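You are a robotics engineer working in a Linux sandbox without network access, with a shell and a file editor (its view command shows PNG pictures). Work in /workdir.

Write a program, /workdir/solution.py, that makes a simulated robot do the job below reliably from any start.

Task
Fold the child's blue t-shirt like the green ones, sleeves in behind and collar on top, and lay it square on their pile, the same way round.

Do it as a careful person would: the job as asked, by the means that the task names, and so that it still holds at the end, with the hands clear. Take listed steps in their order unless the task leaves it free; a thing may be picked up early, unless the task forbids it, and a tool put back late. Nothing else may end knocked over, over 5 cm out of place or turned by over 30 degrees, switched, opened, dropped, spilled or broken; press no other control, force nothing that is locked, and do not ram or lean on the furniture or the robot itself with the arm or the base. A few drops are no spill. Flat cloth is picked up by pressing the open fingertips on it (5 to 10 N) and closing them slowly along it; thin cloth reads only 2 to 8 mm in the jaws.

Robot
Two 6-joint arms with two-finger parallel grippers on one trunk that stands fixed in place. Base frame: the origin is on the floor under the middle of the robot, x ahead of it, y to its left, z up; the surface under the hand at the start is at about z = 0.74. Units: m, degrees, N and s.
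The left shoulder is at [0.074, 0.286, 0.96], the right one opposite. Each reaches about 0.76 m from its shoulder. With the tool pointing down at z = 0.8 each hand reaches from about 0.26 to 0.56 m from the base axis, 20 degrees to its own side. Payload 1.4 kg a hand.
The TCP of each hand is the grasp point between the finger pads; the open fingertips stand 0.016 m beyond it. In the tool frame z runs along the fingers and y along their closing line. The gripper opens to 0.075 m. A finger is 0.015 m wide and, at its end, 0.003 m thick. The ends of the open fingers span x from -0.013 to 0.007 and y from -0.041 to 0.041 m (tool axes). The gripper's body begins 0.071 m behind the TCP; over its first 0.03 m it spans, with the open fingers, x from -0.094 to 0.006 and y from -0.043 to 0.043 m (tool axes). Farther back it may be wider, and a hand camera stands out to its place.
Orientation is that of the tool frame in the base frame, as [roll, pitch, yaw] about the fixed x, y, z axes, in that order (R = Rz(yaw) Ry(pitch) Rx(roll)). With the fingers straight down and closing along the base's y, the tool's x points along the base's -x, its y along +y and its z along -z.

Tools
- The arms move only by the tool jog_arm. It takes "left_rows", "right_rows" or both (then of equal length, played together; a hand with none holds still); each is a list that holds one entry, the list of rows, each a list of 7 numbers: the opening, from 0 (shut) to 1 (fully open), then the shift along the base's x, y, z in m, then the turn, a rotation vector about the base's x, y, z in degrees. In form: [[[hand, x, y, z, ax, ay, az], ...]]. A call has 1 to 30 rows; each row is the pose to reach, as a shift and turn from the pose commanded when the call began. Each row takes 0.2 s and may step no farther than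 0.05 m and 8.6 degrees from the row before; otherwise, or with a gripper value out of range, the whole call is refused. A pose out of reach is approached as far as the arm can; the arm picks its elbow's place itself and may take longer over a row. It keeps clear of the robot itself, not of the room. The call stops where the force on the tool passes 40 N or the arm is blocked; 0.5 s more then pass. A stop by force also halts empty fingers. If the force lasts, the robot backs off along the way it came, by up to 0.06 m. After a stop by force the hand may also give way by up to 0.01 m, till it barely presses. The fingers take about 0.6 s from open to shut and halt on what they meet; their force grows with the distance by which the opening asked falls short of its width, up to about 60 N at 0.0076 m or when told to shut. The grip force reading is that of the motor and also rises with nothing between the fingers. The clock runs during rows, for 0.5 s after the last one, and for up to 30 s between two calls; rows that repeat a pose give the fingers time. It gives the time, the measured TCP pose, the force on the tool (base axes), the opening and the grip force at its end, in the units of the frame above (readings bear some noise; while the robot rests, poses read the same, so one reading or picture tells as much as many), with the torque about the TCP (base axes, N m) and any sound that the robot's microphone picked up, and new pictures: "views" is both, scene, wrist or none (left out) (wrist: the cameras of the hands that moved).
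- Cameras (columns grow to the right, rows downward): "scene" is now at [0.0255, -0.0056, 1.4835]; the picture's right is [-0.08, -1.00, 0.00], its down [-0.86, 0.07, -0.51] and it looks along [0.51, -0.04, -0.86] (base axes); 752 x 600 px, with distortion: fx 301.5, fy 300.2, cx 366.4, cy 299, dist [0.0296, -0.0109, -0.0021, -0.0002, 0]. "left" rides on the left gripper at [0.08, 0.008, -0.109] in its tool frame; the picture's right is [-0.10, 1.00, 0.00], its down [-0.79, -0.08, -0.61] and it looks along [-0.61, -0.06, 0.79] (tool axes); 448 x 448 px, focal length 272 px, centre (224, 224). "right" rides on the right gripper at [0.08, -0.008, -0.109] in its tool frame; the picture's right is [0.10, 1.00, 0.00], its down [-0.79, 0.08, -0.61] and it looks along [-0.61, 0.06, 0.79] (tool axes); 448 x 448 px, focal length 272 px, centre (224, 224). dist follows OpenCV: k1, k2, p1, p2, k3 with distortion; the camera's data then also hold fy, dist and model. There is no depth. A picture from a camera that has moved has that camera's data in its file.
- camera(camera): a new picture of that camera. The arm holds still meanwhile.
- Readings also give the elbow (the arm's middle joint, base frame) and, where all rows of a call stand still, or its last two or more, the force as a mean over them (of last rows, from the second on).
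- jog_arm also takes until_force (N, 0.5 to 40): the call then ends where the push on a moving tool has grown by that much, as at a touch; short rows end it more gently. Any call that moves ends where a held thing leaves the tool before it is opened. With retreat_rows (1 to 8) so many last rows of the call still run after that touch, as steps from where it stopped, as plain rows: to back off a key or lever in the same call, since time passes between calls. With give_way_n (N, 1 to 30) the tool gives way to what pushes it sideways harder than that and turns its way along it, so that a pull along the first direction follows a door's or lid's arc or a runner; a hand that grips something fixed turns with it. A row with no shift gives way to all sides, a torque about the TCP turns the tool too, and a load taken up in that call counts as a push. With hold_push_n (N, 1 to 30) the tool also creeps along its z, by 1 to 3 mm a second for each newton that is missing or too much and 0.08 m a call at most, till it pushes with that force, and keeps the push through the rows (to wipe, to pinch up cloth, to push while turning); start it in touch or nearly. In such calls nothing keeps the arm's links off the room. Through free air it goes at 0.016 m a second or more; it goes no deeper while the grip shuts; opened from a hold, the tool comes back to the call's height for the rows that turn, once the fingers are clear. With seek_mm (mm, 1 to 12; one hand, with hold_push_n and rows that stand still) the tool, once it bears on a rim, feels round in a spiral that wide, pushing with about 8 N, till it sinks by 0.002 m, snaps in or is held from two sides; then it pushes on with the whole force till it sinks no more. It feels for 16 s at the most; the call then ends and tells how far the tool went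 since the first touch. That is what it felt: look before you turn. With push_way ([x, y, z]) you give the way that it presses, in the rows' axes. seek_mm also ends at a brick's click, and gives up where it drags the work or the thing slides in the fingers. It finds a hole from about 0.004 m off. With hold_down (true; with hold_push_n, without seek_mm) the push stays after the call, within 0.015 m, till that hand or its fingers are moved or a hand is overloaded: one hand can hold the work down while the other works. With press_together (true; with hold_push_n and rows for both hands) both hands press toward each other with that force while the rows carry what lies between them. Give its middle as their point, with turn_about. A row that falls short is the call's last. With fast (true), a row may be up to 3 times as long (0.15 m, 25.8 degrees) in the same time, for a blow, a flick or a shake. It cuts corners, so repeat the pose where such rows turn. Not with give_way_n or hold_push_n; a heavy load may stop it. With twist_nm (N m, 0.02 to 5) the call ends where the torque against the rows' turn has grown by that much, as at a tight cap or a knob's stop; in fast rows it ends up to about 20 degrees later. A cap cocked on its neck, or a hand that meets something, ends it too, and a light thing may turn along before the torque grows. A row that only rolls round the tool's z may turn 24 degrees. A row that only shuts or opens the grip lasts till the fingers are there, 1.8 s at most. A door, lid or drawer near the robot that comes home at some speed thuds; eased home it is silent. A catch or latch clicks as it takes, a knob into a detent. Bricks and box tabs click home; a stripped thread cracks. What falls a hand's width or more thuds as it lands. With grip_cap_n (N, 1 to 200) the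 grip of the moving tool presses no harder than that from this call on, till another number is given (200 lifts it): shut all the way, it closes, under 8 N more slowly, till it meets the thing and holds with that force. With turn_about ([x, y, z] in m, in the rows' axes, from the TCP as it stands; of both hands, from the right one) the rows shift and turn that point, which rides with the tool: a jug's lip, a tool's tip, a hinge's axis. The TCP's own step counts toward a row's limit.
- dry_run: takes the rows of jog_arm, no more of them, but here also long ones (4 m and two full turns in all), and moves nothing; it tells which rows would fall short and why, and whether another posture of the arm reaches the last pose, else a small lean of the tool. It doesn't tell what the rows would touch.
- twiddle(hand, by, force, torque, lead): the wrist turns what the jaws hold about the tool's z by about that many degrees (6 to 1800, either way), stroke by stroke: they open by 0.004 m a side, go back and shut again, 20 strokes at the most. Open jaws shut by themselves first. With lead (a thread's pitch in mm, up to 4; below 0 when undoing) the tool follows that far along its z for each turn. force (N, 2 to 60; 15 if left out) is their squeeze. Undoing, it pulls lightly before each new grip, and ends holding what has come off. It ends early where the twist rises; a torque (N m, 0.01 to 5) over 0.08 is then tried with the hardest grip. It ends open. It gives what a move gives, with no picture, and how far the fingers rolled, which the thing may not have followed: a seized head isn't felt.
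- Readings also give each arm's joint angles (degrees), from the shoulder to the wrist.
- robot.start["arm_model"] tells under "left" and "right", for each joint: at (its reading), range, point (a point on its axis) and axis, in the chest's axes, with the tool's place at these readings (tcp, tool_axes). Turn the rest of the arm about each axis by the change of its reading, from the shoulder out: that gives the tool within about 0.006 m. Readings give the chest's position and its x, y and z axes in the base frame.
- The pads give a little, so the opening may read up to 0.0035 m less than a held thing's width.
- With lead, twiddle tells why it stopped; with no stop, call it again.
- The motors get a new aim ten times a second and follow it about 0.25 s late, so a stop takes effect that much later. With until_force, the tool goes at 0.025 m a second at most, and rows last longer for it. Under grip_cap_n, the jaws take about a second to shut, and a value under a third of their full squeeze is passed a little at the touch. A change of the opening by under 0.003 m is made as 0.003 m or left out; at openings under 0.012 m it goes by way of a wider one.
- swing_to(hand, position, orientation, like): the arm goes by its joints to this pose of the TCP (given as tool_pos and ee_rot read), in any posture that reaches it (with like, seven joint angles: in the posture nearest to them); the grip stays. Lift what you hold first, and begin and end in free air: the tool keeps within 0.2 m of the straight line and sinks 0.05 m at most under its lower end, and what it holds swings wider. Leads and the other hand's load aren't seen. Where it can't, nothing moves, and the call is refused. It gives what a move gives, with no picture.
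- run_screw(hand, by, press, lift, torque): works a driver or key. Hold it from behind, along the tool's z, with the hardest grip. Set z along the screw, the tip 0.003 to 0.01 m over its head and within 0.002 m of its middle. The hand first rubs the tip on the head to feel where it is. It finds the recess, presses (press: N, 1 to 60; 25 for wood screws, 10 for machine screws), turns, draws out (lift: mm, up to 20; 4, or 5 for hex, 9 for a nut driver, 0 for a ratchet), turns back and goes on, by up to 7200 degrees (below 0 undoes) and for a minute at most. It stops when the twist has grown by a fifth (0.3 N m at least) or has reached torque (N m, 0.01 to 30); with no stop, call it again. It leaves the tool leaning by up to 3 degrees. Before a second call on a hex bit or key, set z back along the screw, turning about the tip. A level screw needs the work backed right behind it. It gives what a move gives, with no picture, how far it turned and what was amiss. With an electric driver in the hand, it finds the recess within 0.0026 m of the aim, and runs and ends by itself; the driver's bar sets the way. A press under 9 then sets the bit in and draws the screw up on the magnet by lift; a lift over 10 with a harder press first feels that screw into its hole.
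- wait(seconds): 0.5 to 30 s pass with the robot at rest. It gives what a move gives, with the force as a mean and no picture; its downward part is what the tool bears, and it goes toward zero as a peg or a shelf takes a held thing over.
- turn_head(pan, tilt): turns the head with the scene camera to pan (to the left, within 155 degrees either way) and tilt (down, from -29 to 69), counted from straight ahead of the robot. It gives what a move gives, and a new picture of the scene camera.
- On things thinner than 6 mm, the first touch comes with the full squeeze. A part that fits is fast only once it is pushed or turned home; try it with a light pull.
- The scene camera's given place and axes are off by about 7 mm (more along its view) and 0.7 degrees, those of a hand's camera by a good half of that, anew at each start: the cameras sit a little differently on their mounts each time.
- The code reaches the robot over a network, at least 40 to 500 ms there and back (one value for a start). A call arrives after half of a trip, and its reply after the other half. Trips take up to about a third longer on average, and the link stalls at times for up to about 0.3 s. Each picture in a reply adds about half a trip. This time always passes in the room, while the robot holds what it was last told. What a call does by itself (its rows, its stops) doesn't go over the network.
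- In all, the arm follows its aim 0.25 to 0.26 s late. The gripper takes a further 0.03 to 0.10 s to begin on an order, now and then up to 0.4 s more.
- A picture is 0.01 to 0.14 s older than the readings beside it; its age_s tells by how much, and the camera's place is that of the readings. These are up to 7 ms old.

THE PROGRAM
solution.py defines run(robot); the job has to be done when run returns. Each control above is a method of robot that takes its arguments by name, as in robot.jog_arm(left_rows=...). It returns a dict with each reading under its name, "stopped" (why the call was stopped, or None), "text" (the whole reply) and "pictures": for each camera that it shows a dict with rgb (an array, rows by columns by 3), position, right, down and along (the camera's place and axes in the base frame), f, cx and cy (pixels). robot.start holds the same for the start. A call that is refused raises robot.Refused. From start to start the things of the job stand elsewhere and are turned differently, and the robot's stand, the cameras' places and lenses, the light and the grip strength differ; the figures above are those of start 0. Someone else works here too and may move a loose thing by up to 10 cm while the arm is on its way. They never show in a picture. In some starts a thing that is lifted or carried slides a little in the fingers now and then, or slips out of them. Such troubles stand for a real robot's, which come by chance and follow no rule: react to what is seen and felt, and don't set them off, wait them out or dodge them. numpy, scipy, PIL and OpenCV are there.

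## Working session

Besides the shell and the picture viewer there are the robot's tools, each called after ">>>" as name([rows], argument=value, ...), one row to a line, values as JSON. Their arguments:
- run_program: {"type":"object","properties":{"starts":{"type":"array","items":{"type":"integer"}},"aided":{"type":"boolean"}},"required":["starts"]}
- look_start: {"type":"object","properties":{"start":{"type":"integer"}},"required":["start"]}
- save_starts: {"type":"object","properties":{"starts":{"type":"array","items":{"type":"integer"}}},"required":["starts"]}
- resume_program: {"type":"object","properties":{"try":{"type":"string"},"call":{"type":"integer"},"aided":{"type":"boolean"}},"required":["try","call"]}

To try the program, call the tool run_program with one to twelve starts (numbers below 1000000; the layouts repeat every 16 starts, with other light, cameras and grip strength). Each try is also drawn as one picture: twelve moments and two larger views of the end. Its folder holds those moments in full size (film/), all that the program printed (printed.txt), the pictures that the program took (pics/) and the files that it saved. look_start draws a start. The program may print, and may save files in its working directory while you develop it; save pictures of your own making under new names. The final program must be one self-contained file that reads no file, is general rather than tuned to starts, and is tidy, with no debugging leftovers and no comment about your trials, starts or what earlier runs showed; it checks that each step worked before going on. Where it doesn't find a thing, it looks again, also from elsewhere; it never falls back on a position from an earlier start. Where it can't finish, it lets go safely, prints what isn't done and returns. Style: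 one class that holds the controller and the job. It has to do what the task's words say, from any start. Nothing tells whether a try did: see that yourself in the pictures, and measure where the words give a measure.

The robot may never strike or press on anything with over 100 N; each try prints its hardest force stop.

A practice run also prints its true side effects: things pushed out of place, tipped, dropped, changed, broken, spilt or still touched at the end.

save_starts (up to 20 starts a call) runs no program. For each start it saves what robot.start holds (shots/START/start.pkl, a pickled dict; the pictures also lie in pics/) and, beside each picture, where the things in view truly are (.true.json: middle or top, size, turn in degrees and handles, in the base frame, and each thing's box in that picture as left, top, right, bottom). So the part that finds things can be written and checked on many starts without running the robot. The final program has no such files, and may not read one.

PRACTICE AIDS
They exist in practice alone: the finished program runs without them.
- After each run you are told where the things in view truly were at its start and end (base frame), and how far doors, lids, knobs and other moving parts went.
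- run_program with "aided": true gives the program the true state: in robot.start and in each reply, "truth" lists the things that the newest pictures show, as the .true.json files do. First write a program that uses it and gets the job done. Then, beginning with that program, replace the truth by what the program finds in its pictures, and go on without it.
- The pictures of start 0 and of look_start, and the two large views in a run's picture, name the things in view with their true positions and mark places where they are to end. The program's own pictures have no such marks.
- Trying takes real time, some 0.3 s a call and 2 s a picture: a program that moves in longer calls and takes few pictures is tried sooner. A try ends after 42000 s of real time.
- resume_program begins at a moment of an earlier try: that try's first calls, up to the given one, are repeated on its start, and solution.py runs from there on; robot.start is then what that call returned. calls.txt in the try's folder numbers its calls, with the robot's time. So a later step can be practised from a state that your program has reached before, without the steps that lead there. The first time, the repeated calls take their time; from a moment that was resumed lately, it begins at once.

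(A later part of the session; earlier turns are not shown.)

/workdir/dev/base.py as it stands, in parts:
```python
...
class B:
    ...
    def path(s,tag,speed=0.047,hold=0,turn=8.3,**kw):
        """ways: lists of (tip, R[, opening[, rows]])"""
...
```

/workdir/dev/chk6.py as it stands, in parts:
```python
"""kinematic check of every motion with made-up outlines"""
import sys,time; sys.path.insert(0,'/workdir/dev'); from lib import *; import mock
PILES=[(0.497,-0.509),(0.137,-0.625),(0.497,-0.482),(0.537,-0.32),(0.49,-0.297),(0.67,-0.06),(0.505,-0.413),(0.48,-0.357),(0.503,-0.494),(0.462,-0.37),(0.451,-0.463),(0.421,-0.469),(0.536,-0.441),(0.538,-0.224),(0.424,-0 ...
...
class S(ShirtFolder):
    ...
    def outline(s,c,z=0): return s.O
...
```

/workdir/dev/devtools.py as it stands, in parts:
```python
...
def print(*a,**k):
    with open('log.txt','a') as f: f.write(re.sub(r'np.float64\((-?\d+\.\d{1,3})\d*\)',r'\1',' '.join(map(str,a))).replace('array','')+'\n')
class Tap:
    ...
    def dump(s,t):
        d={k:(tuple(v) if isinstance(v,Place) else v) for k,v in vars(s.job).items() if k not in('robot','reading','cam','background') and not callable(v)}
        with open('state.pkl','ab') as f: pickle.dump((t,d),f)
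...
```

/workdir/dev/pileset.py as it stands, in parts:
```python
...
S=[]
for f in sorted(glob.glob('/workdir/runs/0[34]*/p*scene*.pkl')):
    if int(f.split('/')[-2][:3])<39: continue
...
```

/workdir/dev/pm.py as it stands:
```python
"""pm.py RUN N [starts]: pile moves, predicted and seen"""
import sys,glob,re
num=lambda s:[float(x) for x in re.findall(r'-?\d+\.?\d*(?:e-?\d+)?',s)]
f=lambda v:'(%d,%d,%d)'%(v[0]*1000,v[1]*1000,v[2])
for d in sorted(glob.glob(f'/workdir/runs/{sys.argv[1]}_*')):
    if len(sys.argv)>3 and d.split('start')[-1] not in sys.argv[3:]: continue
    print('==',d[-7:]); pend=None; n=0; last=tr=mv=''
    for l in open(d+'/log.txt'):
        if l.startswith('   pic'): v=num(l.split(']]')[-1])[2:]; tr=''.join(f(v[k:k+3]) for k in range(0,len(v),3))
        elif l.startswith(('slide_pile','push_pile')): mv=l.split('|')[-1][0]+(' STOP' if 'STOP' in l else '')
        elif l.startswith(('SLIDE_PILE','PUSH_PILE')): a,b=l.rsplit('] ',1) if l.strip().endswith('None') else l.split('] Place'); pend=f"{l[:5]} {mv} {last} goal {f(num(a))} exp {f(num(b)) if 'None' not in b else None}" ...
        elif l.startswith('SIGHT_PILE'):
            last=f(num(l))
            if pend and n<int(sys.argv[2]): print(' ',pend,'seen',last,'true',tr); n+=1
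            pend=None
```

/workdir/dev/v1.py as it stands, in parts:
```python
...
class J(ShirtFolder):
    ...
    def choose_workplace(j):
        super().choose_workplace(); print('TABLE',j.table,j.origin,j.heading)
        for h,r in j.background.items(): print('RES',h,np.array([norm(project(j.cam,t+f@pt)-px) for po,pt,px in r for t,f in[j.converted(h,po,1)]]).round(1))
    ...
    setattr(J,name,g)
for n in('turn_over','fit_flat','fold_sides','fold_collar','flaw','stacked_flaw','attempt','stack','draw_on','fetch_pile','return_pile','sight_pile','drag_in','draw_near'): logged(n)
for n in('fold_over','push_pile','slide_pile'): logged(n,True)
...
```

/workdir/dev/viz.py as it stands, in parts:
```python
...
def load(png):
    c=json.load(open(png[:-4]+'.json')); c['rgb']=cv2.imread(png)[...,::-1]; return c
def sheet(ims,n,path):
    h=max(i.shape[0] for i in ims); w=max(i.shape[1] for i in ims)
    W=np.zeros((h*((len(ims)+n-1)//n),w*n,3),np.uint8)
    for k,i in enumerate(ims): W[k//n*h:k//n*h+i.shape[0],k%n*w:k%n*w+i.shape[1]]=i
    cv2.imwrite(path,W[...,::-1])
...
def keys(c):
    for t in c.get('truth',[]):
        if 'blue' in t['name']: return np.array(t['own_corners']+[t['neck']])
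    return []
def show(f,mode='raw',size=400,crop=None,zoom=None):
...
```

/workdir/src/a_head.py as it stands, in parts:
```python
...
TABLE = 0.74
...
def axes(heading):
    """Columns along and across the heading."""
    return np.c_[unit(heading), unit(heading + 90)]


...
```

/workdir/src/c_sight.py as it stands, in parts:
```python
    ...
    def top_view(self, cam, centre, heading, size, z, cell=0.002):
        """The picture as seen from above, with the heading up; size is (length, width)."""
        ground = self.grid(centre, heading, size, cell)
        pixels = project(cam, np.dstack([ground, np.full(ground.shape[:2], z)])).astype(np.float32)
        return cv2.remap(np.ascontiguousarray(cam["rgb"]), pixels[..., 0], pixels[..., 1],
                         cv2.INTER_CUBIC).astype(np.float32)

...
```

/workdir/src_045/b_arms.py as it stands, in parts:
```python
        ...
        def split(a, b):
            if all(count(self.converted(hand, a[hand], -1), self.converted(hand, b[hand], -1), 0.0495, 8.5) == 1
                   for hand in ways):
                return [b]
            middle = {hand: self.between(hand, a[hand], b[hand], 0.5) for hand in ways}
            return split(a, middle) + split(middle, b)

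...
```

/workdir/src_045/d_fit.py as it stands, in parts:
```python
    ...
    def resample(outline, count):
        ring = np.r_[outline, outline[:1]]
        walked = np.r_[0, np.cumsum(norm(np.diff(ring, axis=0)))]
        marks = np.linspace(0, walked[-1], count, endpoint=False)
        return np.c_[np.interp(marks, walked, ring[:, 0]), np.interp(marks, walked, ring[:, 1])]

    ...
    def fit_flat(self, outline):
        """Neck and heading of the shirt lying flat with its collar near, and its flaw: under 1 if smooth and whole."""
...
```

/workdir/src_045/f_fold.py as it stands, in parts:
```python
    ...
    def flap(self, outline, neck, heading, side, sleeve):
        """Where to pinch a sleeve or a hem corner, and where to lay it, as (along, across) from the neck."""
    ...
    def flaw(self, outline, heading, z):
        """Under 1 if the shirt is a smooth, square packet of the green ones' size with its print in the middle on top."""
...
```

View /workdir/tmp/r.png

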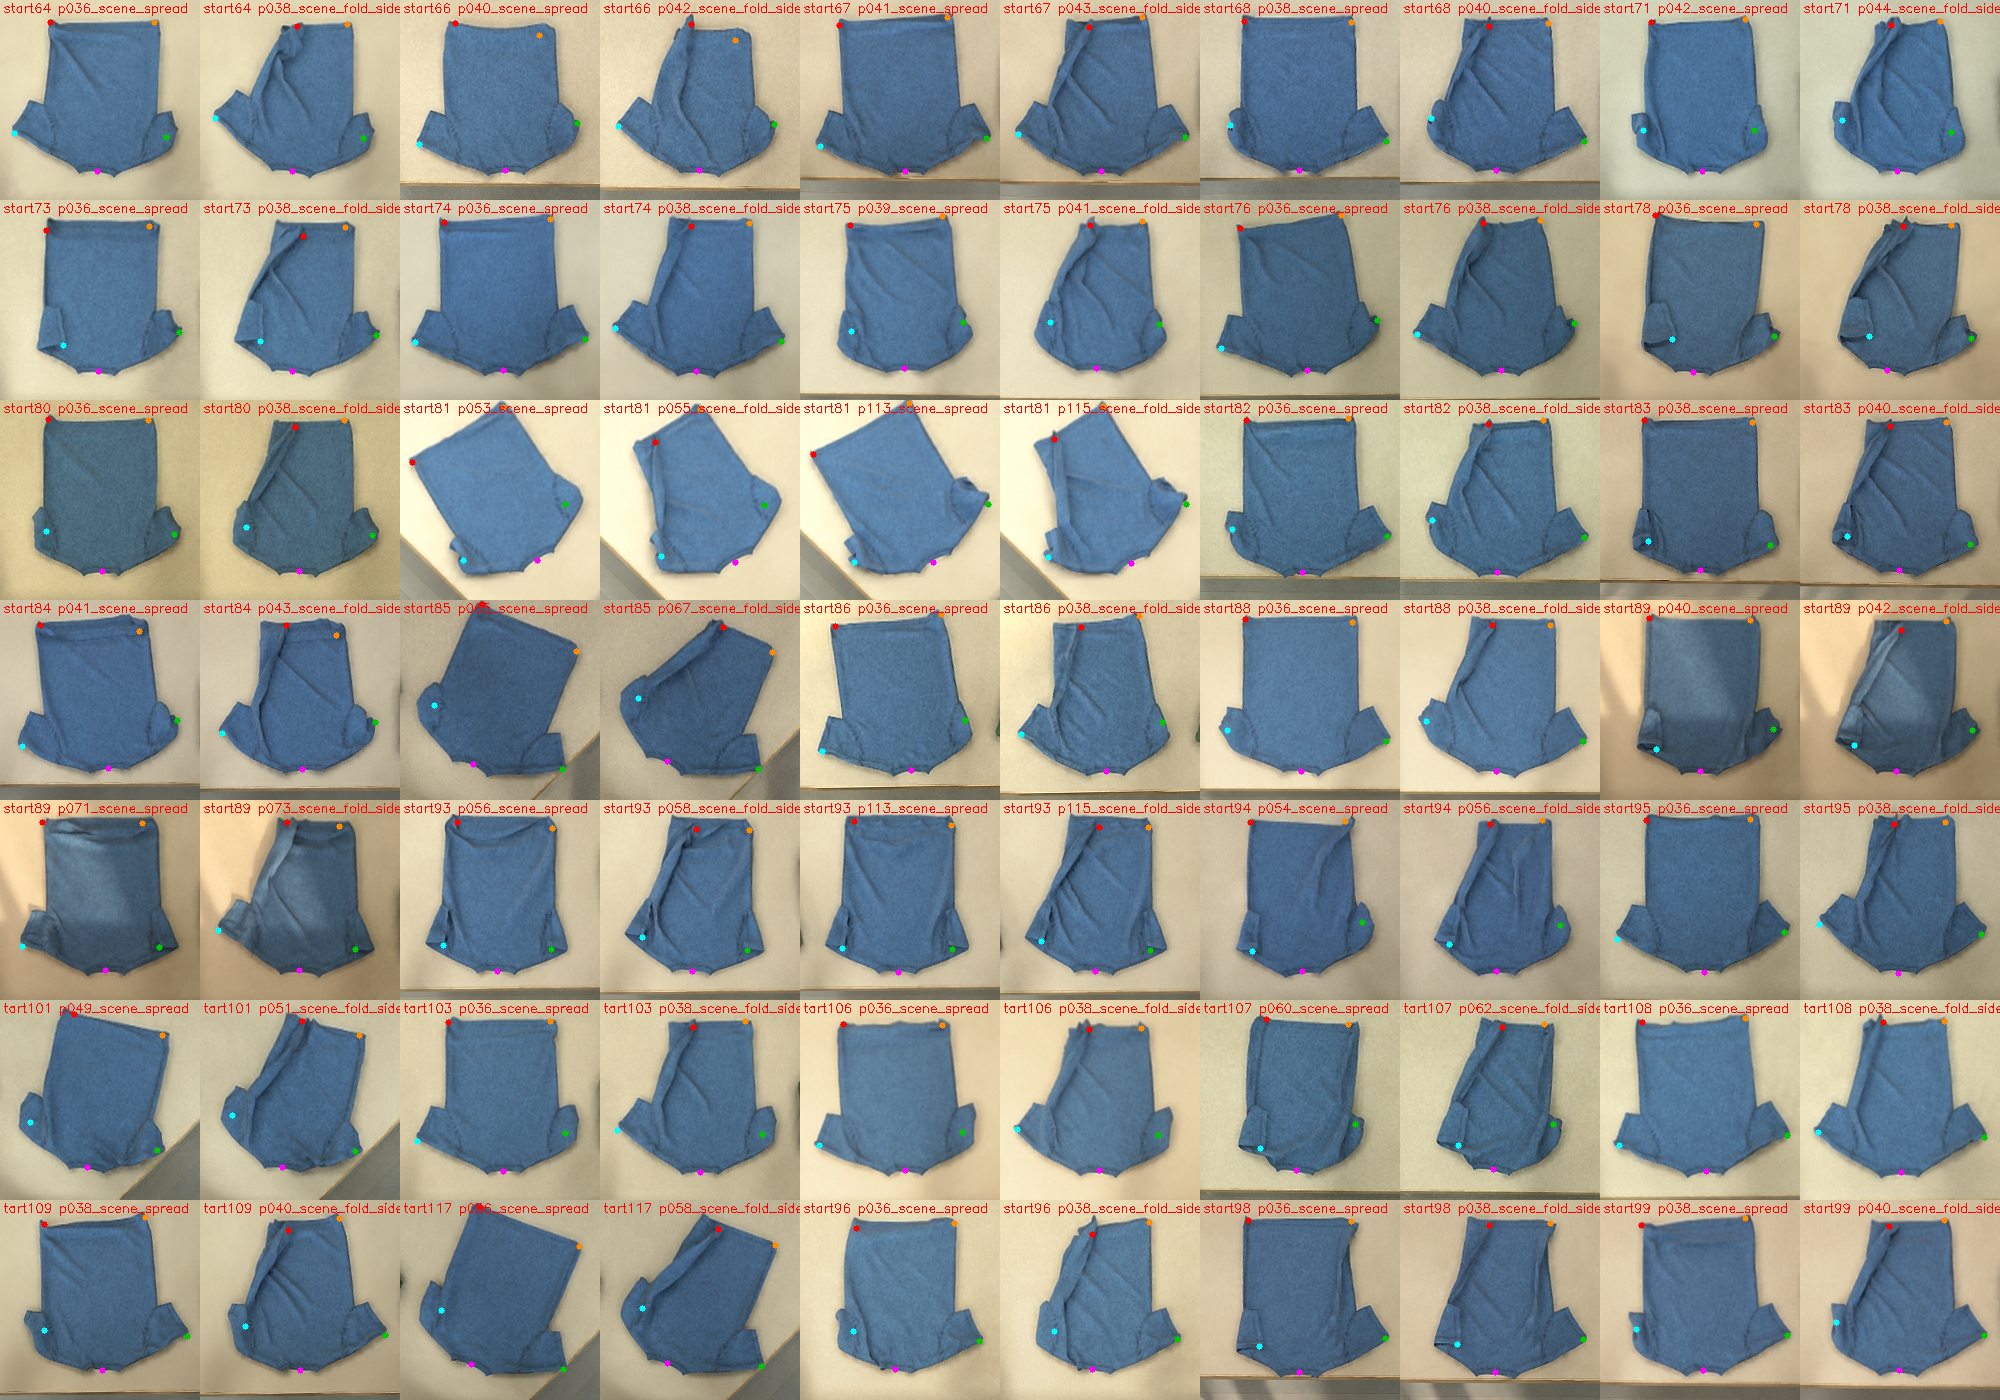

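```bash
cd /workdir; cat > dev/tuck.py <<'E'
import sys; sys.path.insert(0,'/workdir/dev'); from lib import *
rows=[]
for d in sorted(glob.glob('/workdir/runs/04[026]_*')):
    F=sorted(glob.glob(d+'/p*scene*.pkl'))
    for k,f in enumerate(F):
        if 'fold_sides' in f and 'fold_sides' not in F[k-1]:
            m=k
            while m+1<len(F) and 'fold_sides' in F[m+1]: m+=1
            c0,c1=load(F[k-1]),load(F[m]); j.table=c0['table']; j.choose_workplace(); j.cam=c0; O=j.outline(c0); neck,h,fl=j.fit_flat(O); A=axes(h)
            L=(j.resample(j.outline(c1,TABLE+0.012),800)-neck)@A; K0,K1=viz.keys(c0),viz.keys(c1); fw=np.nan
            if m+2<len(F): c2=j.cam=load(F[m+2]); fw=j.flaw(j.outline(c2,TABLE+0.018),h,TABLE)
            for side,i in((1,3),(-1,2)):
                p=j.flap(O,neck,h,side,True)[0]; t0=(K0[i,:2]-neck)@A; t1=(K1[i,:2]-neck)@A
                w=[(side*L[np.abs(L[:,0]-a)<0.01,1]).max() for a in(0.05,0.12,0.2,0.3)]
                V=[j.top_view(c,neck+A@[0.11,side*0.12],h,(0.26,0.28),TABLE+0.005)[:,::side] for c in(c0,c1)]
                rows.append((side*t0[1],d[-11:],side,side*p[1],t0[0],K0[i,2],side*t1[1],K1[i,2],w,fw,V))
rows.sort(key=lambda r:r[0]); pickle.dump(rows,open('/workdir/tmp/tuck.pkl','wb')); ims=[]
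for r in rows:
    print(r[1],'%2d p %.3f tip (%.3f %.3f %.3f) -> %.3f %.3f'%(r[2],r[3],r[4],r[0],r[5],r[6],r[7]),np.array(r[8]),'%.2f'%r[9])
    if r[0]<0.21:
        im=np.ascontiguousarray(np.clip(np.hstack([r[10][0],r[10][1][:,40:]])*1.25,0,255).astype(np.uint8)); cv2.putText(im,r[1][-3:]+' %d'%r[2],(2,10),0,.4,(255,0,0)); ims.append(im)
viz.sheet(ims,8,'/workdir/tmp/r.png')
E
python dev/tuck.py
```

```text
040_start78  1 p 0.142 tip (0.086 0.069 0.750) -> 0.029 0.746 [0.089 0.095 0.099 0.098] 1.24
040_start73  1 p 0.157 tip (0.074 0.094 0.753) -> 0.007 0.751 [0.071 0.08  0.084 0.084] 0.98
46_start107  1 p 0.147 tip (0.060 0.098 0.750) -> 0.032 0.754 [0.097 0.109 0.1   0.089] 1.29
046_start98  1 p 0.160 tip (0.083 0.108 0.751) -> 0.053 0.748 [0.107 0.113 0.114 0.109] 0.98
046_start96  1 p 0.152 tip (0.105 0.121 0.741) -> 0.093 0.750 [0.089 0.094 0.085 0.083] 1.23
042_start89  1 p 0.164 tip (0.064 0.122 0.753) -> 0.035 0.752 [0.082 0.084 0.087 0.084] 1.25
46_start117  1 p 0.173 tip (0.114 0.134 0.741) -> 0.062 0.754 [0.086 0.082 0.082 0.078] 1.17
042_start94  1 p 0.175 tip (0.069 0.140 0.755) -> -0.016 0.746 [0.085 0.085 0.085 0.082] 0.95
042_start83  1 p 0.178 tip (0.093 0.145 0.768) -> -0.045 0.752 [0.066 0.072 0.08  0.084] 0.79
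040_start75  1 p 0.176 tip (0.121 0.145 0.742) -> 0.022 0.757 [0.07  0.069 0.07  0.066] 1.65
040_start71 -1 p 0.171 tip (0.116 0.146 0.741) -> 0.045 0.774 [0.077 0.077 0.087 0.089] 0.86
042_start93  1 p 0.187 tip (0.072 0.147 0.758) -> -0.022 0.745 [0.099 0.098 0.093 0.084] 0.76
042_start81 -1 p 0.190 tip (0.093 0.150 0.741) -> 0.057 0.760 [0.05  0.064 0.068 0.054] 1.01
46_start109  1 p 0.194 tip (0.115 0.150 0.741) -> 0.065 0.751 [0.085 0.082 0.088 0.082] 1.67
042_start89 -1 p 0.189 tip (0.067 0.150 0.758) -> 0.032 0.745 [0.111 0.107 0.101 0.089] 2.19
042_start80  1 p 0.173 tip (0.121 0.151 0.741) -> 0.046 0.764 [0.091 0.085 0.082 0.075] 0.81
042_start93  1 p 0.188 tip (0.066 0.152 0.753) -> -0.025 0.755 [0.101 0.1   0.093 0.088] 0.63
042_start93 -1 p 0.190 tip (0.071 0.154 0.759) -> 0.014 0.750 [0.099 0.094 0.09  0.08 ] 0.76
042_start93 -1 p 0.189 tip (0.070 0.156 0.759) -> 0.024 0.747 [0.096 0.093 0.088 0.077] 0.63
042_start85  1 p 0.196 tip (0.124 0.158 0.741) -> 0.003 0.760 [0.081 0.079 0.077 0.075] 1.07
46_start107 -1 p 0.169 tip (0.149 0.161 0.741) -> 0.076 0.753 [0.098 0.097 0.082 0.082] 1.29
040_start71  1 p 0.175 tip (0.122 0.164 0.741) -> 0.022 0.750 [0.065 0.069 0.07  0.072] 0.86
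040_start75 -1 p 0.183 tip (0.130 0.170 0.741) -> 0.021 0.786 [0.057 0.062 0.066 0.074] 1.65
042_start94 -1 p 0.184 tip (0.141 0.170 0.741) -> 0.031 0.774 [0.075 0.08  0.083 0.081] 0.95
46_start106 -1 p 0.190 tip (0.102 0.172 0.741) -> 0.024 0.769 [0.089 0.091 0.088 0.078] 0.63
042_start86 -1 p 0.174 tip (0.124 0.174 0.741) -> 0.073 0.771 [0.079 0.084 0.084 0.077] 0.88
46_start103 -1 p 0.195 tip (0.108 0.175 0.741) -> 0.012 0.776 [0.093 0.093 0.087 0.081] 0.71
042_start81  1 p 0.183 tip (0.109 0.177 0.741) -> 0.035 0.766 [0.114 0.105 0.093 0.085] 1.01
46_start101  1 p 0.201 tip (0.102 0.181 0.741) -> 0.028 0.755 [0.1   0.098 0.089 0.078] 0.78
046_start99  1 p 0.179 tip (0.131 0.181 0.741) -> 0.065 0.765 [0.099 0.095 0.084 0.074] 0.87
46_start101 -1 p 0.187 tip (0.092 0.184 0.741) -> -0.012 0.759 [0.094 0.093 0.091 0.082] 0.78
040_start68  1 p 0.184 tip (0.130 0.188 0.741) -> -0.012 0.767 [0.061 0.07  0.074 0.08 ] 1.12
040_start64 -1 p 0.198 tip (0.116 0.189 0.741) -> 0.001 0.759 [0.08  0.076 0.077 0.075] 1.09
042_start82  1 p 0.204 tip (0.134 0.193 0.741) -> 0.061 0.750 [0.109 0.106 0.1   0.093] 0.65
042_start83 -1 p 0.208 tip (0.077 0.197 0.742) -> 0.000 0.768 [0.097 0.094 0.09  0.082] 0.79
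042_start81  1 p 0.196 tip (0.109 0.199 0.741) -> -0.020 0.760 [0.089 0.091 0.091 0.092] 1.42
042_start88  1 p 0.217 tip (0.118 0.203 0.741) -> -0.008 0.750 [0.098 0.097 0.095 0.092] 0.57
042_start89 -1 p 0.211 tip (0.126 0.204 0.741) -> -0.015 0.764 [0.09  0.099 0.096 0.086] 1.25
042_start80 -1 p 0.206 tip (0.109 0.205 0.741) -> -0.005 0.772 [0.085 0.083 0.081 0.077] 0.81
042_start84 -1 p 0.191 tip (0.118 0.208 0.741) -> 0.043 0.774 [0.091 0.092 0.089 0.08 ] 0.57
040_start66 -1 p 0.196 tip (0.130 0.208 0.741) -> 0.033 0.772 [0.082 0.087 0.091 0.085] 0.84
042_start81 -1 p 0.211 tip (0.070 0.210 0.754) -> -0.007 0.761 [0.105 0.101 0.098 0.099] 1.42
040_start76 -1 p 0.201 tip (0.130 0.211 0.741) -> -0.025 0.772 [0.086 0.09  0.086 0.078] 0.94
040_start78 -1 p 0.215 tip (0.126 0.213 0.741) -> -0.043 0.767 [0.064 0.079 0.076 0.075] 1.24
040_start73 -1 p 0.223 tip (0.128 0.230 0.747) -> -0.046 0.780 [0.08  0.086 0.075 0.072] 0.98
042_start95 -1 p 0.234 tip (0.111 0.230 0.741) -> -0.038 0.759 [0.1   0.094 0.089 0.087] 0.79
040_start67  1 p 0.230 tip (0.087 0.231 0.743) -> -0.066 0.757 [0.065 0.076 0.083 0.089] 0.75
042_start84  1 p 0.233 tip (0.097 0.231 0.747) -> -0.050 0.751 [0.086 0.09  0.09  0.092] 0.57
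46_start106  1 p 0.229 tip (0.098 0.231 0.750) -> -0.046 0.752 [0.09  0.091 0.09  0.091] 0.63
042_start89  1 p 0.221 tip (0.084 0.231 0.748) -> -0.029 0.752 [0.087 0.087 0.084 0.084] 2.19
046_start96 -1 p 0.228 tip (0.095 0.232 0.756) -> -0.044 0.762 [0.097 0.095 0.092 0.086] 1.23
46_start108  1 p 0.235 tip (0.103 0.233 0.750) -> -0.047 0.747 [0.091 0.091 0.091 0.088] 0.71
040_start76  1 p 0.235 tip (0.097 0.233 0.748) -> -0.059 0.752 [0.082 0.087 0.089 0.095] 0.94
042_start86  1 p 0.234 tip (0.097 0.233 0.746) -> -0.047 0.750 [0.094 0.097 0.1   0.101] 0.88
040_start64  1 p 0.229 tip (0.098 0.236 0.747) -> -0.058 0.757 [0.067 0.078 0.088 0.094] 1.09
040_start67 -1 p 0.234 tip (0.088 0.237 0.745) -> -0.064 0.768 [0.081 0.082 0.076 0.064] 0.75
040_start74  1 p 0.239 tip (0.098 0.237 0.744) -> -0.060 0.754 [0.078 0.085 0.094 0.097] 0.90
040_start74 -1 p 0.238 tip (0.089 0.238 0.748) -> -0.056 0.760 [0.082 0.088 0.083 0.076] 0.90
040_start66  1 p 0.234 tip (0.094 0.239 0.747) -> -0.053 0.752 [0.077 0.084 0.083 0.076] 0.84
042_start95  1 p 0.232 tip (0.091 0.239 0.749) -> -0.043 0.753 [0.081 0.086 0.093 0.098] 0.79
042_start82 -1 p 0.237 tip (0.103 0.239 0.751) -> -0.038 0.777 [0.074 0.079 0.081 0.082] 0.65
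46_start103  1 p 0.230 tip (0.093 0.240 0.745) -> -0.047 0.755 [0.087 0.086 0.087 0.085] 0.71
46_start108 -1 p 0.233 tip (0.087 0.240 0.746) -> -0.046 0.762 [0.078 0.087 0.087 0.086] 0.71
046_start99 -1 p 0.234 tip (0.099 0.241 0.750) -> -0.031 0.771 [0.084 0.078 0.076 0.078] 0.87
042_start88 -1 p 0.241 tip (0.091 0.242 0.750) -> -0.049 0.769 [0.086 0.086 0.085 0.084] 0.57
042_start85 -1 p 0.222 tip (0.091 0.242 0.744) -> -0.039 0.761 [0.093 0.092 0.091 0.083] 1.07
046_start98 -1 p 0.244 tip (0.103 0.245 0.744) -> -0.061 0.772 [0.078 0.076 0.07  0.07 ] 0.98
46_start117 -1 p 0.223 tip (0.095 0.246 0.745) -> -0.054 0.769 [0.088 0.093 0.095 0.095] 1.17
040_start68 -1 p 0.242 tip (0.090 0.247 0.749) -> -0.048 0.761 [0.086 0.086 0.075 0.066] 1.12
46_start109 -1 p 0.241 tip (0.089 0.250 0.749) -> -0.045 0.780 [0.084 0.081 0.08  0.08 ] 1.67
```

View /workdir/tmp/r.png

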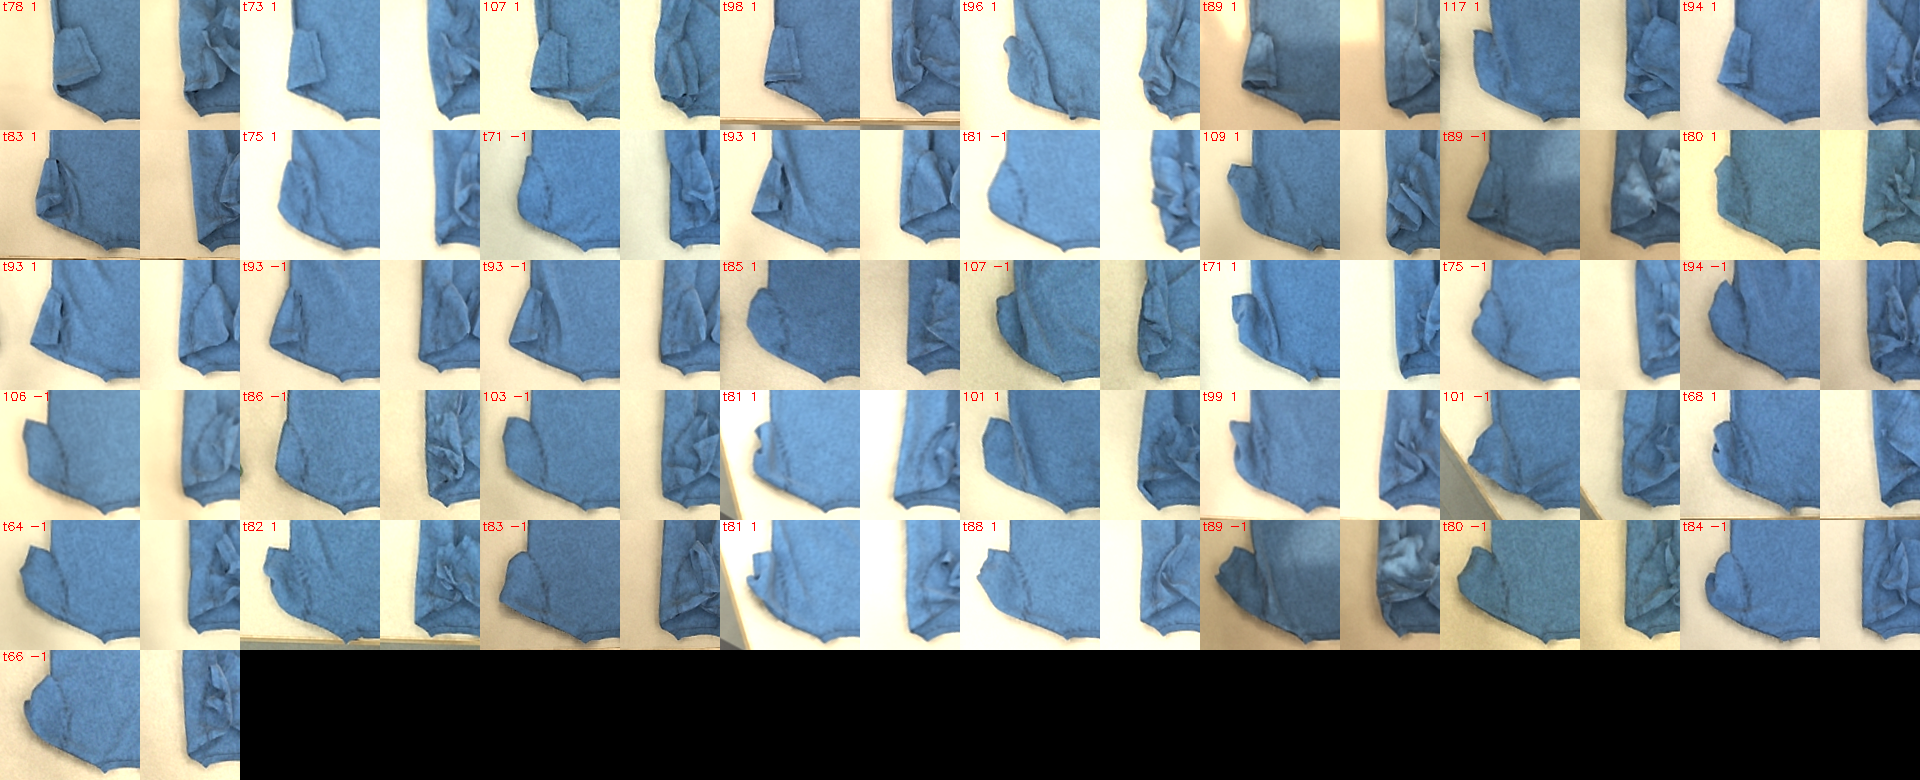

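```bash
cd /workdir; python - <<'E'
import sys; sys.path.insert(0,'/workdir/dev'); from lib import *
for d in sorted(glob.glob('/workdir/runs/04[26]_*')):
    F=sorted(glob.glob(d+'/p*scene*.pkl')); o=''
    for k,f in enumerate(F):
        if re.search('attempt|_stack|_end',f) or 'fold_sides' in f and 'fold_sides' not in F[k+1]:
            b=[t for t in load(f)['truth'] if 'blue' in t['name']]
            if b: o+=' %s%d'%(f.split('scene_')[1][0],b[0]['top_z']*1000)
    print(d[-12:],o)
print(b[0])
viz.sheet([viz.show(f,'raw',400) for f in sorted(glob.glob('/workdir/runs/042_*/p*right_[vw]0.pkl'))],5,'/workdir/tmp/r.png')
E
```

```text
/042_start80  f780 a780 s780 s780 s818 e818
/042_start81  f785 a793 s793 f778 a784 s784 e784
/042_start82  f777 a779 s779 s779 s817 e817
/042_start83  f781 a779 s779 s779 s817 e817
/042_start84  f786 a779 s779 s779 s819 e819
/042_start85  f782 a780 s780 e779
/042_start86  f775 a779 s779 s779 s817 e816
/042_start88  f778 a782 s782 s782 s817 e817
/042_start89  f781 a785 f774 a778 s778 s778 s817 e816
/042_start93  f778 a780 s780 f779 a780 s780 s780 s816 e816
/042_start94  f784 a783 s783 s783 s817 e817
/042_start95  f769 a778 s778 s778 s817 e817
046_start101  f778 a779 s779 s779 s819 e821
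046_start103  f776 a775 s775 s775 s814 e832
046_start106  f778 a778 s778 s778 s818 e848
046_start107  f783 a782 s782 s782 s821 e820
046_start108  f773 a778 s778 s778 s815 e821
046_start109  f780 a782 s782 s782 s817 e817
046_start113  e782
046_start117  f773 a782 s782 s782 s822 e823
/046_start96  f778 a778 s778 s778 s817 e829
/046_start97  e771
/046_start98  f779 a806 s806 s806 s821 e822
/046_start99  f780 a780 s780 s780 s815 e835
{'name': 'blue t-shirt', 'centre': [0.531, -0.343, 0.79], 'corners': [[0.637, -0.441, 0.75], [0.655, -0.339, 0.763], [0.509, -0.214, 0.794], [0.431, -0.399, 0.793]], 'top_z': 0.835, 'own_corners': [[0.582, -0.312, 0.789], [0.597, -0.353, 0.799], [0.558, -0.391, 0.783], [0.524, -0.216, 0.788]], 'lies_open': 0.26, 'neck': [0.642, -0.384, 0.757]}
```

View /workdir/tmp/r.png

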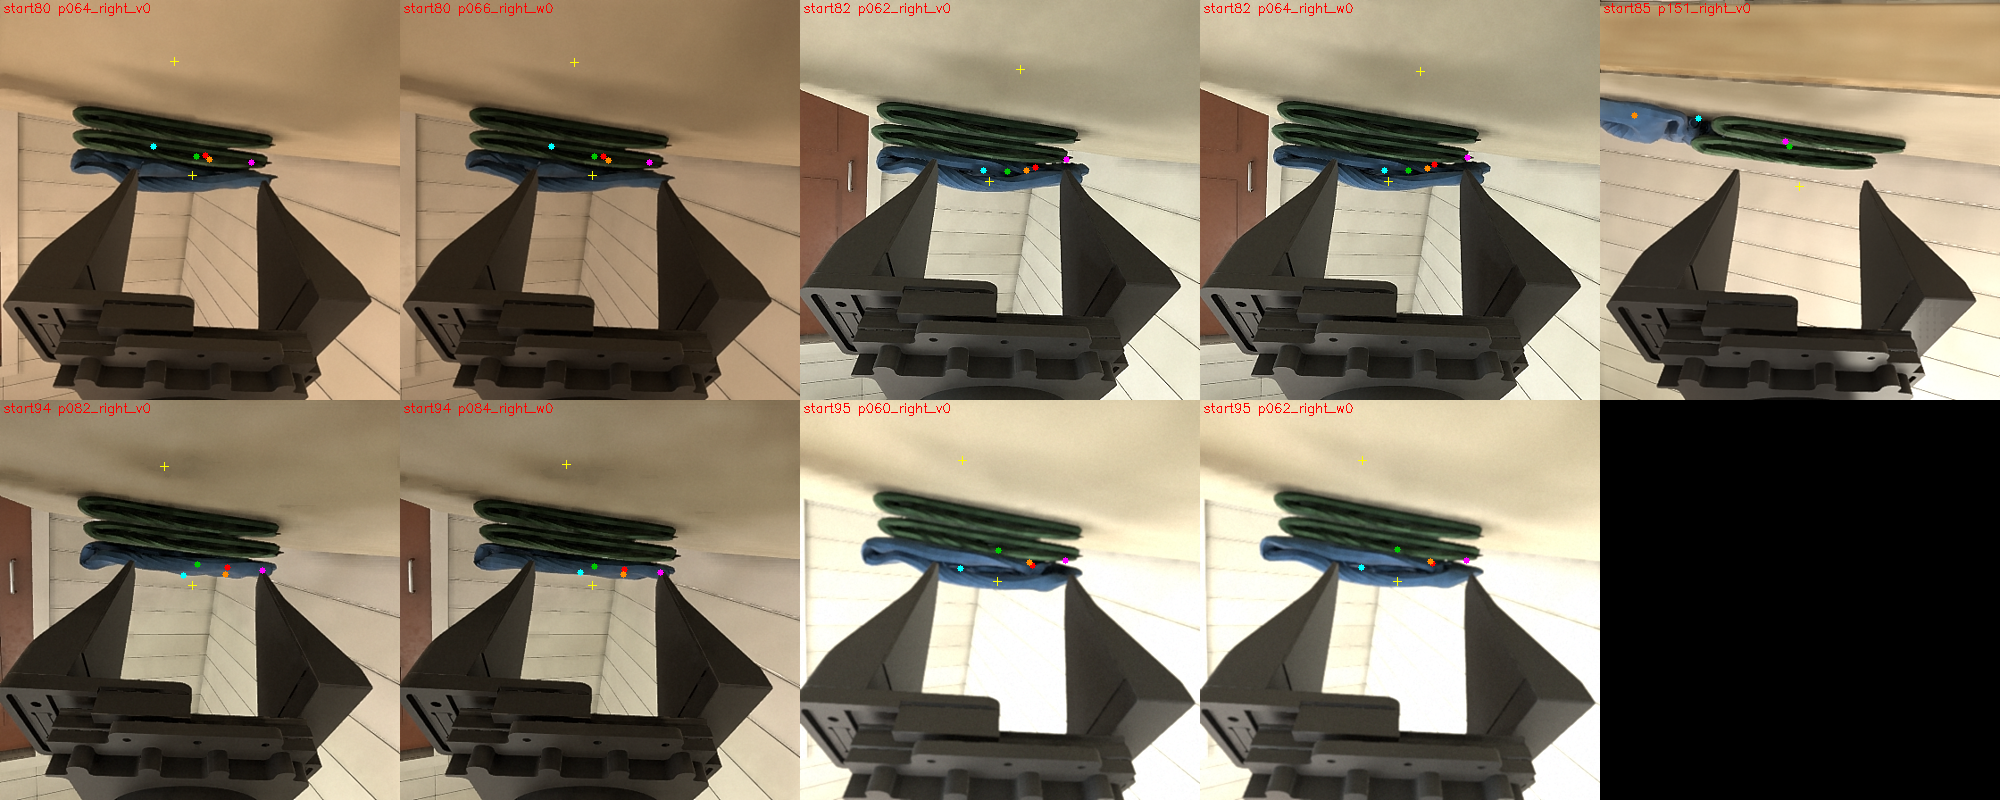

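```bash
cd /workdir; python dev/pm.py 043 30 | grep -E "==|PUSH" | cut -c1-170 | awk '/==/{n=0} {if(n++<7)print}'; python dev/pm.py 042 30 | grep -E "==|PUSH"| cut -c1-170; cat dev/u7.py | tail -25
```

```text
== start17
  PUSH_ r (403,-343,37) goal (149,-630,-51) exp (176,-531,-12) seen (181,-457,-11) true 
  PUSH_ r (181,-457,-11) goal (149,-630,-51) exp (197,-417,-20) seen (189,-420,-20) true (198,-428,-26)(199,-430,-20)
  PUSH_ r (189,-420,-20) goal (149,-630,-51) exp (189,-476,-33) seen (170,-457,-37) true 
  PUSH_ r (170,-457,-37) goal (149,-630,-51) exp (88,-611,-73) seen (86,-544,-83) true 
  PUSH_ r (86,-544,-83) goal (149,-630,-51) exp (188,-559,-60) seen (166,-544,-58) true 
  PUSH_ r (166,-544,-58) goal (149,-630,-51) exp (207,-533,-48) seen (189,-528,-47) true 
== start21
  PUSH_ l STOP (410,263,-25) goal (678,-52,74) exp (436,99,23) seen (422,89,7) true 
  PUSH_ l (422,89,7) goal (678,-52,74) exp (476,7,39) seen (467,-8,32) true 
  PUSH_ r (467,-8,32) goal (678,-52,74) exp (492,2,38) seen (500,13,25) true 
  PUSH_ l (500,13,25) goal (678,-52,74) exp (545,18,35) seen (543,25,31) true 
  PUSH_ l (543,25,31) goal (678,-52,74) exp (677,-54,65) seen (668,-76,56) true 
  PUSH_ r (668,-76,56) goal (678,-52,74) exp (682,-55,62) seen (681,-45,57) true 
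== start28
  PUSH_ l (376,-17,1) goal (543,-442,-26) exp (479,-299,-3) seen (378,-271,-17) true (373,-268,-20)(372,-271,-20)
  PUSH_ r (378,-271,-17) goal (543,-442,-26) exp (429,-453,13) seen (393,-456,13) true (386,-451,11)(390,-448,11)
  PUSH_ r (393,-456,13) goal (543,-442,-26) exp (400,-480,7) seen (397,-476,7) true (389,-474,6)(394,-471,7)
  PUSH_ r (397,-476,7) goal (543,-442,-26) exp (543,-442,-19) seen (539,-470,-14) true (533,-465,-17)(527,-469,-18)
  PUSH_  (539,-470,-14) goal (543,-442,-26) exp (543,-442,-26) seen (545,-448,-31) true (540,-447,-32)(533,-444,-33)
  PUSH_ l (378,-39,5) goal (543,-442,-26) exp (466,-273,-1) seen (397,-258,-6) true (401,-255,-8)(389,-262,-8)
== start81
  PUSH_ r (388,-331,26) goal (145,-613,-47) exp (352,-526,-27) seen (361,-478,-29) true (343,-498,-41)(365,-464,-30)
  PUSH_ r (361,-478,-29) goal (145,-613,-47) exp (145,-613,-43) seen (197,-676,-49) true 
  PUSH_ r (197,-676,-49) goal (145,-613,-47) exp (235,-613,-66) seen (232,-611,-65) true 
  PUSH_ r (232,-611,-65) goal (145,-613,-47) exp (145,-613,-57) seen (166,-618,-64) true 
  PUSH_ r (393,-338,32) goal (145,-613,-47) exp (194,-511,-4) seen (188,-402,-11) true 
  PUSH_ r (188,-402,-11) goal (145,-613,-47) exp (66,-619,-66) seen (68,-586,-74) true 
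== start83
  PUSH_ l (401,8,-4) goal (537,-325,-7) exp (524,-302,-6) seen (489,-286,-9) true (488,-282,-11)
  PUSH_ l (489,-286,-9) goal (537,-325,-7) exp (543,-312,-14) seen (542,-305,-11) true 
  PUSH_ l (410,-29,10) goal (537,-325,-7) exp (461,-144,-14) seen (435,-121,-18) true 
  PUSH_ l (435,-121,-18) goal (537,-325,-7) exp (437,-187,3) seen (438,-181,0) true 
  PUSH_ r (438,-181,0) goal (537,-325,-7) exp (526,-332,6) seen (471,-337,4) true (476,-333,1)(471,-323,7)
  PUSH_ r (471,-337,4) goal (537,-325,-7) exp (479,-294,-7) seen (473,-298,-5) true (477,-294,-10)(471,-293,-2)
== start85
  PUSH_ l (400,253,-21) goal (677,-53,74) exp (398,190,-1) seen (390,190,-1) true 
  PUSH_ l (390,190,-1) goal (677,-53,74) exp (664,-66,60) seen (665,-86,40) true 
  PUSH_ r (665,-86,40) goal (677,-53,74) exp (688,-65,48) seen (690,-60,48) true 
  PUSH_  (690,-60,48) goal (677,-53,74) exp (669,-122,73) seen (659,-109,79) true 
  PUSH_ r (659,-109,79) goal (677,-53,74) exp (677,-53,75) seen (667,-71,77) true 
  PUSH_  (389,218,-33) goal (677,-53,74) exp (582,-63,73) seen (396,219,67) true (360,250,35)
== start93
  PUSH_ l (397,-39,3) goal (548,-217,22) exp (545,-219,23) seen (535,-226,27) true 
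  PUSH_ l (393,0,-10) goal (548,-217,22) exp (474,-166,42) seen (410,-204,71) true (399,-270,-7)
  PUSH_ r (410,-204,71) goal (548,-217,22) exp (422,-174,59) seen (438,-158,62) true 
  PUSH_ r (438,-158,62) goal (548,-217,22) exp (548,-217,33) seen (537,-238,28) true 
  PUSH_ r (380,-36,7) goal (548,-217,22) exp (548,-217,23) seen (500,-249,14) true 
  PUSH_ r (500,-249,14) goal (548,-217,22) exp (550,-222,21) seen (570,-233,12) true 
== start94
  PUSH_ l (384,-251,-90) goal (419,-476,14) exp (440,-393,-42) seen (393,-341,-80) true (434,-422,16)(398,-241,20)
  PUSH_  (393,-341,-80) goal (419,-476,14) exp (436,-504,-5) seen (404,-335,16) true (434,-422,16)(398,-241,20)
  PUSH_ r (404,-335,16) goal (419,-476,14) exp (419,-476,14) seen (426,-438,20) true (466,-532,18)(420,-342,24)
  PUSH_ r (426,-438,20) goal (419,-476,14) exp (431,-475,11) seen (434,-459,15) true (465,-544,13)(432,-361,19)
== start80
  PUSH_ r (390,6,8) goal (495,-512,14) exp (495,-512,13) seen (519,-513,16) true (507,-499,18)(511,-494,16)
== start81
== start82
  PUSH_ r (391,1,8) goal (494,-491,7) exp (494,-491,7) seen (500,-501,10) true (487,-484,12)(496,-476,9)
== start83
  PUSH_ r (376,-15,10) goal (538,-325,-7) exp (538,-325,-3) seen (511,-321,0) true (507,-312,0)
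  PUSH_ r STOP (511,-321,0) goal (538,-325,-7) exp (538,-323,-5) seen (511,-321,0) true (507,-312,0)(507,-311,-3)
  PUSH_ r STOP (511,-321,0) goal (538,-325,-7) exp (538,-322,-5) seen (512,-321,0) true (507,-312,0)(507,-311,-3)
  PUSH_ r STOP (512,-321,0) goal (538,-325,-7) exp (538,-322,-5) seen (511,-321,0) true (507,-312,0)(507,-311,-3)
  PUSH_ r STOP (511,-321,0) goal (538,-325,-7) exp (538,-322,-5) seen (512,-322,0) true (507,-312,0)(507,-311,-3)
  PUSH_ r STOP (512,-322,0) goal (538,-325,-7) exp (538,-323,-5) seen (511,-322,0) true (507,-312,0)
  PUSH_ r STOP (511,-322,0) goal (538,-325,-7) exp (538,-322,-5) seen (511,-321,0) true (507,-312,0)
  PUSH_ r STOP (511,-321,0) goal (538,-325,-7) exp (538,-322,-5) seen (511,-322,0) true (507,-312,0)
  PUSH_ r STOP (511,-321,0) goal (538,-325,-7) exp (538,-321,-5) seen (511,-322,0) true (507,-312,0)(507,-311,-3)
  PUSH_ r STOP (511,-322,0) goal (538,-325,-7) exp (538,-322,-5) seen (512,-321,0) true (507,-312,0)(507,-311,-3)
  PUSH_ r STOP (512,-321,0) goal (538,-325,-7) exp (538,-322,-5) seen (511,-322,0) true (507,-312,0)(507,-311,-3)
  PUSH_ r STOP (511,-322,0) goal (538,-325,-7) exp (538,-322,-5) seen (511,-322,0) true (507,-312,0)(507,-311,-3)
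  PUSH_ r STOP (511,-322,0) goal (538,-325,-7) exp (538,-322,-5) seen (511,-322,0) true (507,-312,0)(507,-311,-3)
  PUSH_ r STOP (511,-322,0) goal (538,-325,-7) exp (538,-322,-5) seen (511,-322,0) true (507,-312,0)
  PUSH_ r STOP (511,-322,0) goal (538,-325,-7) exp (538,-322,-5) seen (511,-322,0) true (507,-312,0)(507,-311,-3)
  PUSH_ r STOP (511,-322,0) goal (538,-325,-7) exp (538,-322,-5) seen (511,-322,0) true (507,-312,0)(507,-311,-3)
== start84
  PUSH_ r (387,-33,16) goal (498,-296,-3) exp (498,-296,0) seen (497,-298,2) true 
== start85
== start86
  PUSH_ r (379,-20,5) goal (513,-410,-16) exp (513,-410,-12) seen (502,-413,-9) true (493,-405,-11)(492,-406,-14)
== start88
  PUSH_ r (398,-19,12) goal (509,-498,-5) exp (509,-498,-1) seen (511,-509,0) true (498,-492,1)(499,-490,-2)
== start89
  PUSH_ r (397,-24,12) goal (461,-382,1) exp (461,-382,3) seen (471,-393,6) true (454,-380,6)(481,-365,4)
== start93
  PUSH_ r (391,58,-14) goal (549,-218,20) exp (533,-225,19) seen (518,-229,23) true 
  PUSH_ r (518,-229,23) goal (549,-218,20) exp (549,-218,21) seen (552,-211,24) true 
== start94
  PUSH_ r (375,-5,2) goal (419,-475,12) exp (419,-475,10) seen (438,-482,14) true (438,-455,17)(436,-452,12)
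== start95
  PUSH_ r (388,1,10) goal (506,-484,18) exp (506,-484,16) seen (513,-496,20) true (499,-475,21)(498,-473,19)
def logged(name,args=False):
    f=getattr(ShirtFolder,name)
    def g(j,*a):
        r=f(j,*a); print(name.upper(),[x for x in a if not callable(x) and (not isinstance(x,np.ndarray) or x.size<4)] if args else '',r if not isinstance(r,np.ndarray) else r.shape); return r
    setattr(J,name,g)
for n in('turn_over','fit_flat','fold_sides','fold_collar','flaw','stacked_flaw','attempt','stack','draw_on','fetch_pile','return_pile','sight_pile','drag_in'): logged(n)
for n in('fold_over','push_pile','slide_pile'): logged(n,True)

def run(robot):
    j=begin(robot,J)
    try:
        j.prepare(); j.random=np.random.default_rng(int(abs(j.camera_error[0])*1e7)); print('PARK',j.park_pile())
        for _ in range(2):
            O=j.survey(); c=O.mean(axis=0); q=j.spot(0.4)
            if norm(c-q)<0.08: break
            h=min(HANDS,key=lambda h:norm(c-ARM_BASE[h])+norm(q-ARM_BASE[h])); fr=j.leant(h,at(c,0.76),tool(j.azimuth(h,c)))
            j.pinch({h:(at(c,0.76),fr)},0.9); j.move({h:[(at(c,0.92),fr),(at(q,0.9),fr),(at(q,0.8),fr)]}); j.let_go({h:np.zeros(2)},0.8)
        O=j.survey(); near=((O-j.origin)@unit(j.heading)).min(); print('NEAR',near)
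        for k in range(3):
            print('PARK',j.park_pile())
            j.fetch_pile(Place(j.spot(np.clip(near,0.17,0.25)+0.11),j.heading+j.random.uniform(-8,8)),0.22)
            j.slide_pile=lambda goal,cover=0: J.slide_pile(j,goal) if cover else j.push_pile(goal)
            j.return_pile(); del j.slide_pile
        j.rest(*HANDS)
    except Exception: print(traceback.format_exc())
```

```bash
cd /workdir; grep -n -B3 -A8 "pinch<draw_on" runs/046_start108/log.txt | cut -c1-230; grep -A6 "pinch<draw_on" runs/046_start101/log.txt | cut -c1-230; tail -32 runs/046_start108/calls.txt | cut -c1-80
```

```text
121-SIGHT_PILE  Place(centre=([ 0.351, -0.017]), heading=10.648)
122-FETCH_PILE  True
123-   pic52 truth [[0.698, 0.025, 0.759], [0.683, 0.006, 0.756], [0.639, 0.03, 0.75], [0.626, -0.017, 0.759], [0.736, 0.002, 0.746]] 0.27 0.778 []
124:pinch<draw_on t=310.0 w=2394 |l [0.535 0.08  0.764] e[3 1 4] F[-4  1  2] w52.2 |r [ 0.551 -0.072  0.763] e[2 0 3] F[10  2 -1] w52.5
125:pinch<draw_on t=313.5 w=2490 |l [0.54  0.078 0.752] e[19 -7 19] F[2 1 4] w6.7 |r [ 0.555 -0.071  0.751] e[16  6 19] F[-1 -1  2] w7.8
126-draw_on<g t=317.8 w=2624 |l [0.251 0.036 0.801] e[ 5 -7  7] F[ 2 -3  0] w6.7 |r [ 0.28  -0.108  0.798] e[6 4 4] F[-3  0  2] w7.8
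127-let_go<draw_on t=324.4 w=2688 |l [0.2   0.549 0.979] e[ 0 -1 -1] F[ 0 -3 -2] w33.6 |r [ 0.201 -0.549  0.981] e[1 1 1] F[-1  3 -1] w33.9
128-DRAW_ON  True
129-   pic54 truth [[0.415, 0.001, 0.796], [0.405, -0.022, 0.797], [0.356, 0.005, 0.79], [0.343, -0.049, 0.795], [0.444, -0.014, 0.783]] 0.27 0.815 []
130-STACK  True
131-FLAW  0.5448232
132-STACKED_FLAW  2.7988454127201154
133-   pic55 truth [[0.415, 0.001, 0.796], [0.405, -0.022, 0.797], [0.356, 0.005, 0.79], [0.343, -0.049, 0.795], [0.444, -0.014, 0.783]] 0.27 0.815 []
pinch<draw_on t=391.2 w=2806 |l [0.537 0.258 0.762] e[1 1 2] F[9 2 0] w52.8 |r [0.517 0.105 0.766] e[-1  1  6] F[1 1 1] w52.0
pinch<draw_on t=394.5 w=2893 |l [0.536 0.256 0.749] e[12 -2 14] F[2 0 4] w8.1 |r [0.523 0.108 0.755] e[16 12 24] F[2 1 3] w6.8
draw_on<g t=398.9 w=3002 |l [0.237 0.27  0.795] e[ 2 -1  1] F[0 0 3] w7.5 |r [0.245 0.117 0.802] e[3 3 8] F[2 1 2] w6.5
let_go<draw_on t=405.1 w=3058 |l [0.199 0.55  0.978] e[-1  0 -2] F[2 1 0] w33.5 |r [ 0.199 -0.551  0.981] e[-1 -1  1] F[-1  3 -2] w33.8
DRAW_ON  True
   pic67 truth [[0.396, 0.234, 0.791], [0.366, 0.194, 0.787], [0.367, 0.145, 0.802], [0.298, 0.283, 0.797], [0.418, 0.23, 0.773]] 0.3 0.819 [([0.292, 0.191], 3.0), ([0.322, 0.195], -1.0)]
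STACK  True
FLAW  1.0304700814350476
140 277.0 s jog_arm
141 283.4 s jog_arm
142 283.7 s camera
143 284.2 s camera
144 284.7 s camera
145 289.0 s jog_arm
146 289.3 s camera
147 296.3 s jog_arm
148 299.7 s jog_arm
149 303.7 s jog_arm
150 304.0 s camera
151 304.6 s camera
152 310.0 s jog_arm
153 310.3 s camera
154 313.5 s jog_arm
155 317.8 s jog_arm
156 324.4 s jog_arm
157 324.7 s camera
158 325.3 s camera
159 330.8 s jog_arm
160 331.1 s camera
161 338.1 s jog_arm
162 343.1 s jog_arm
163 345.7 s jog_arm
164 346.0 s camera
165 350.2 s jog_arm
166 350.5 s camera
167 356.3 s jog_arm
168 358.9 s jog_arm
169 359.2 s camera
170 359.8 s camera
171 360.4 s camera
```

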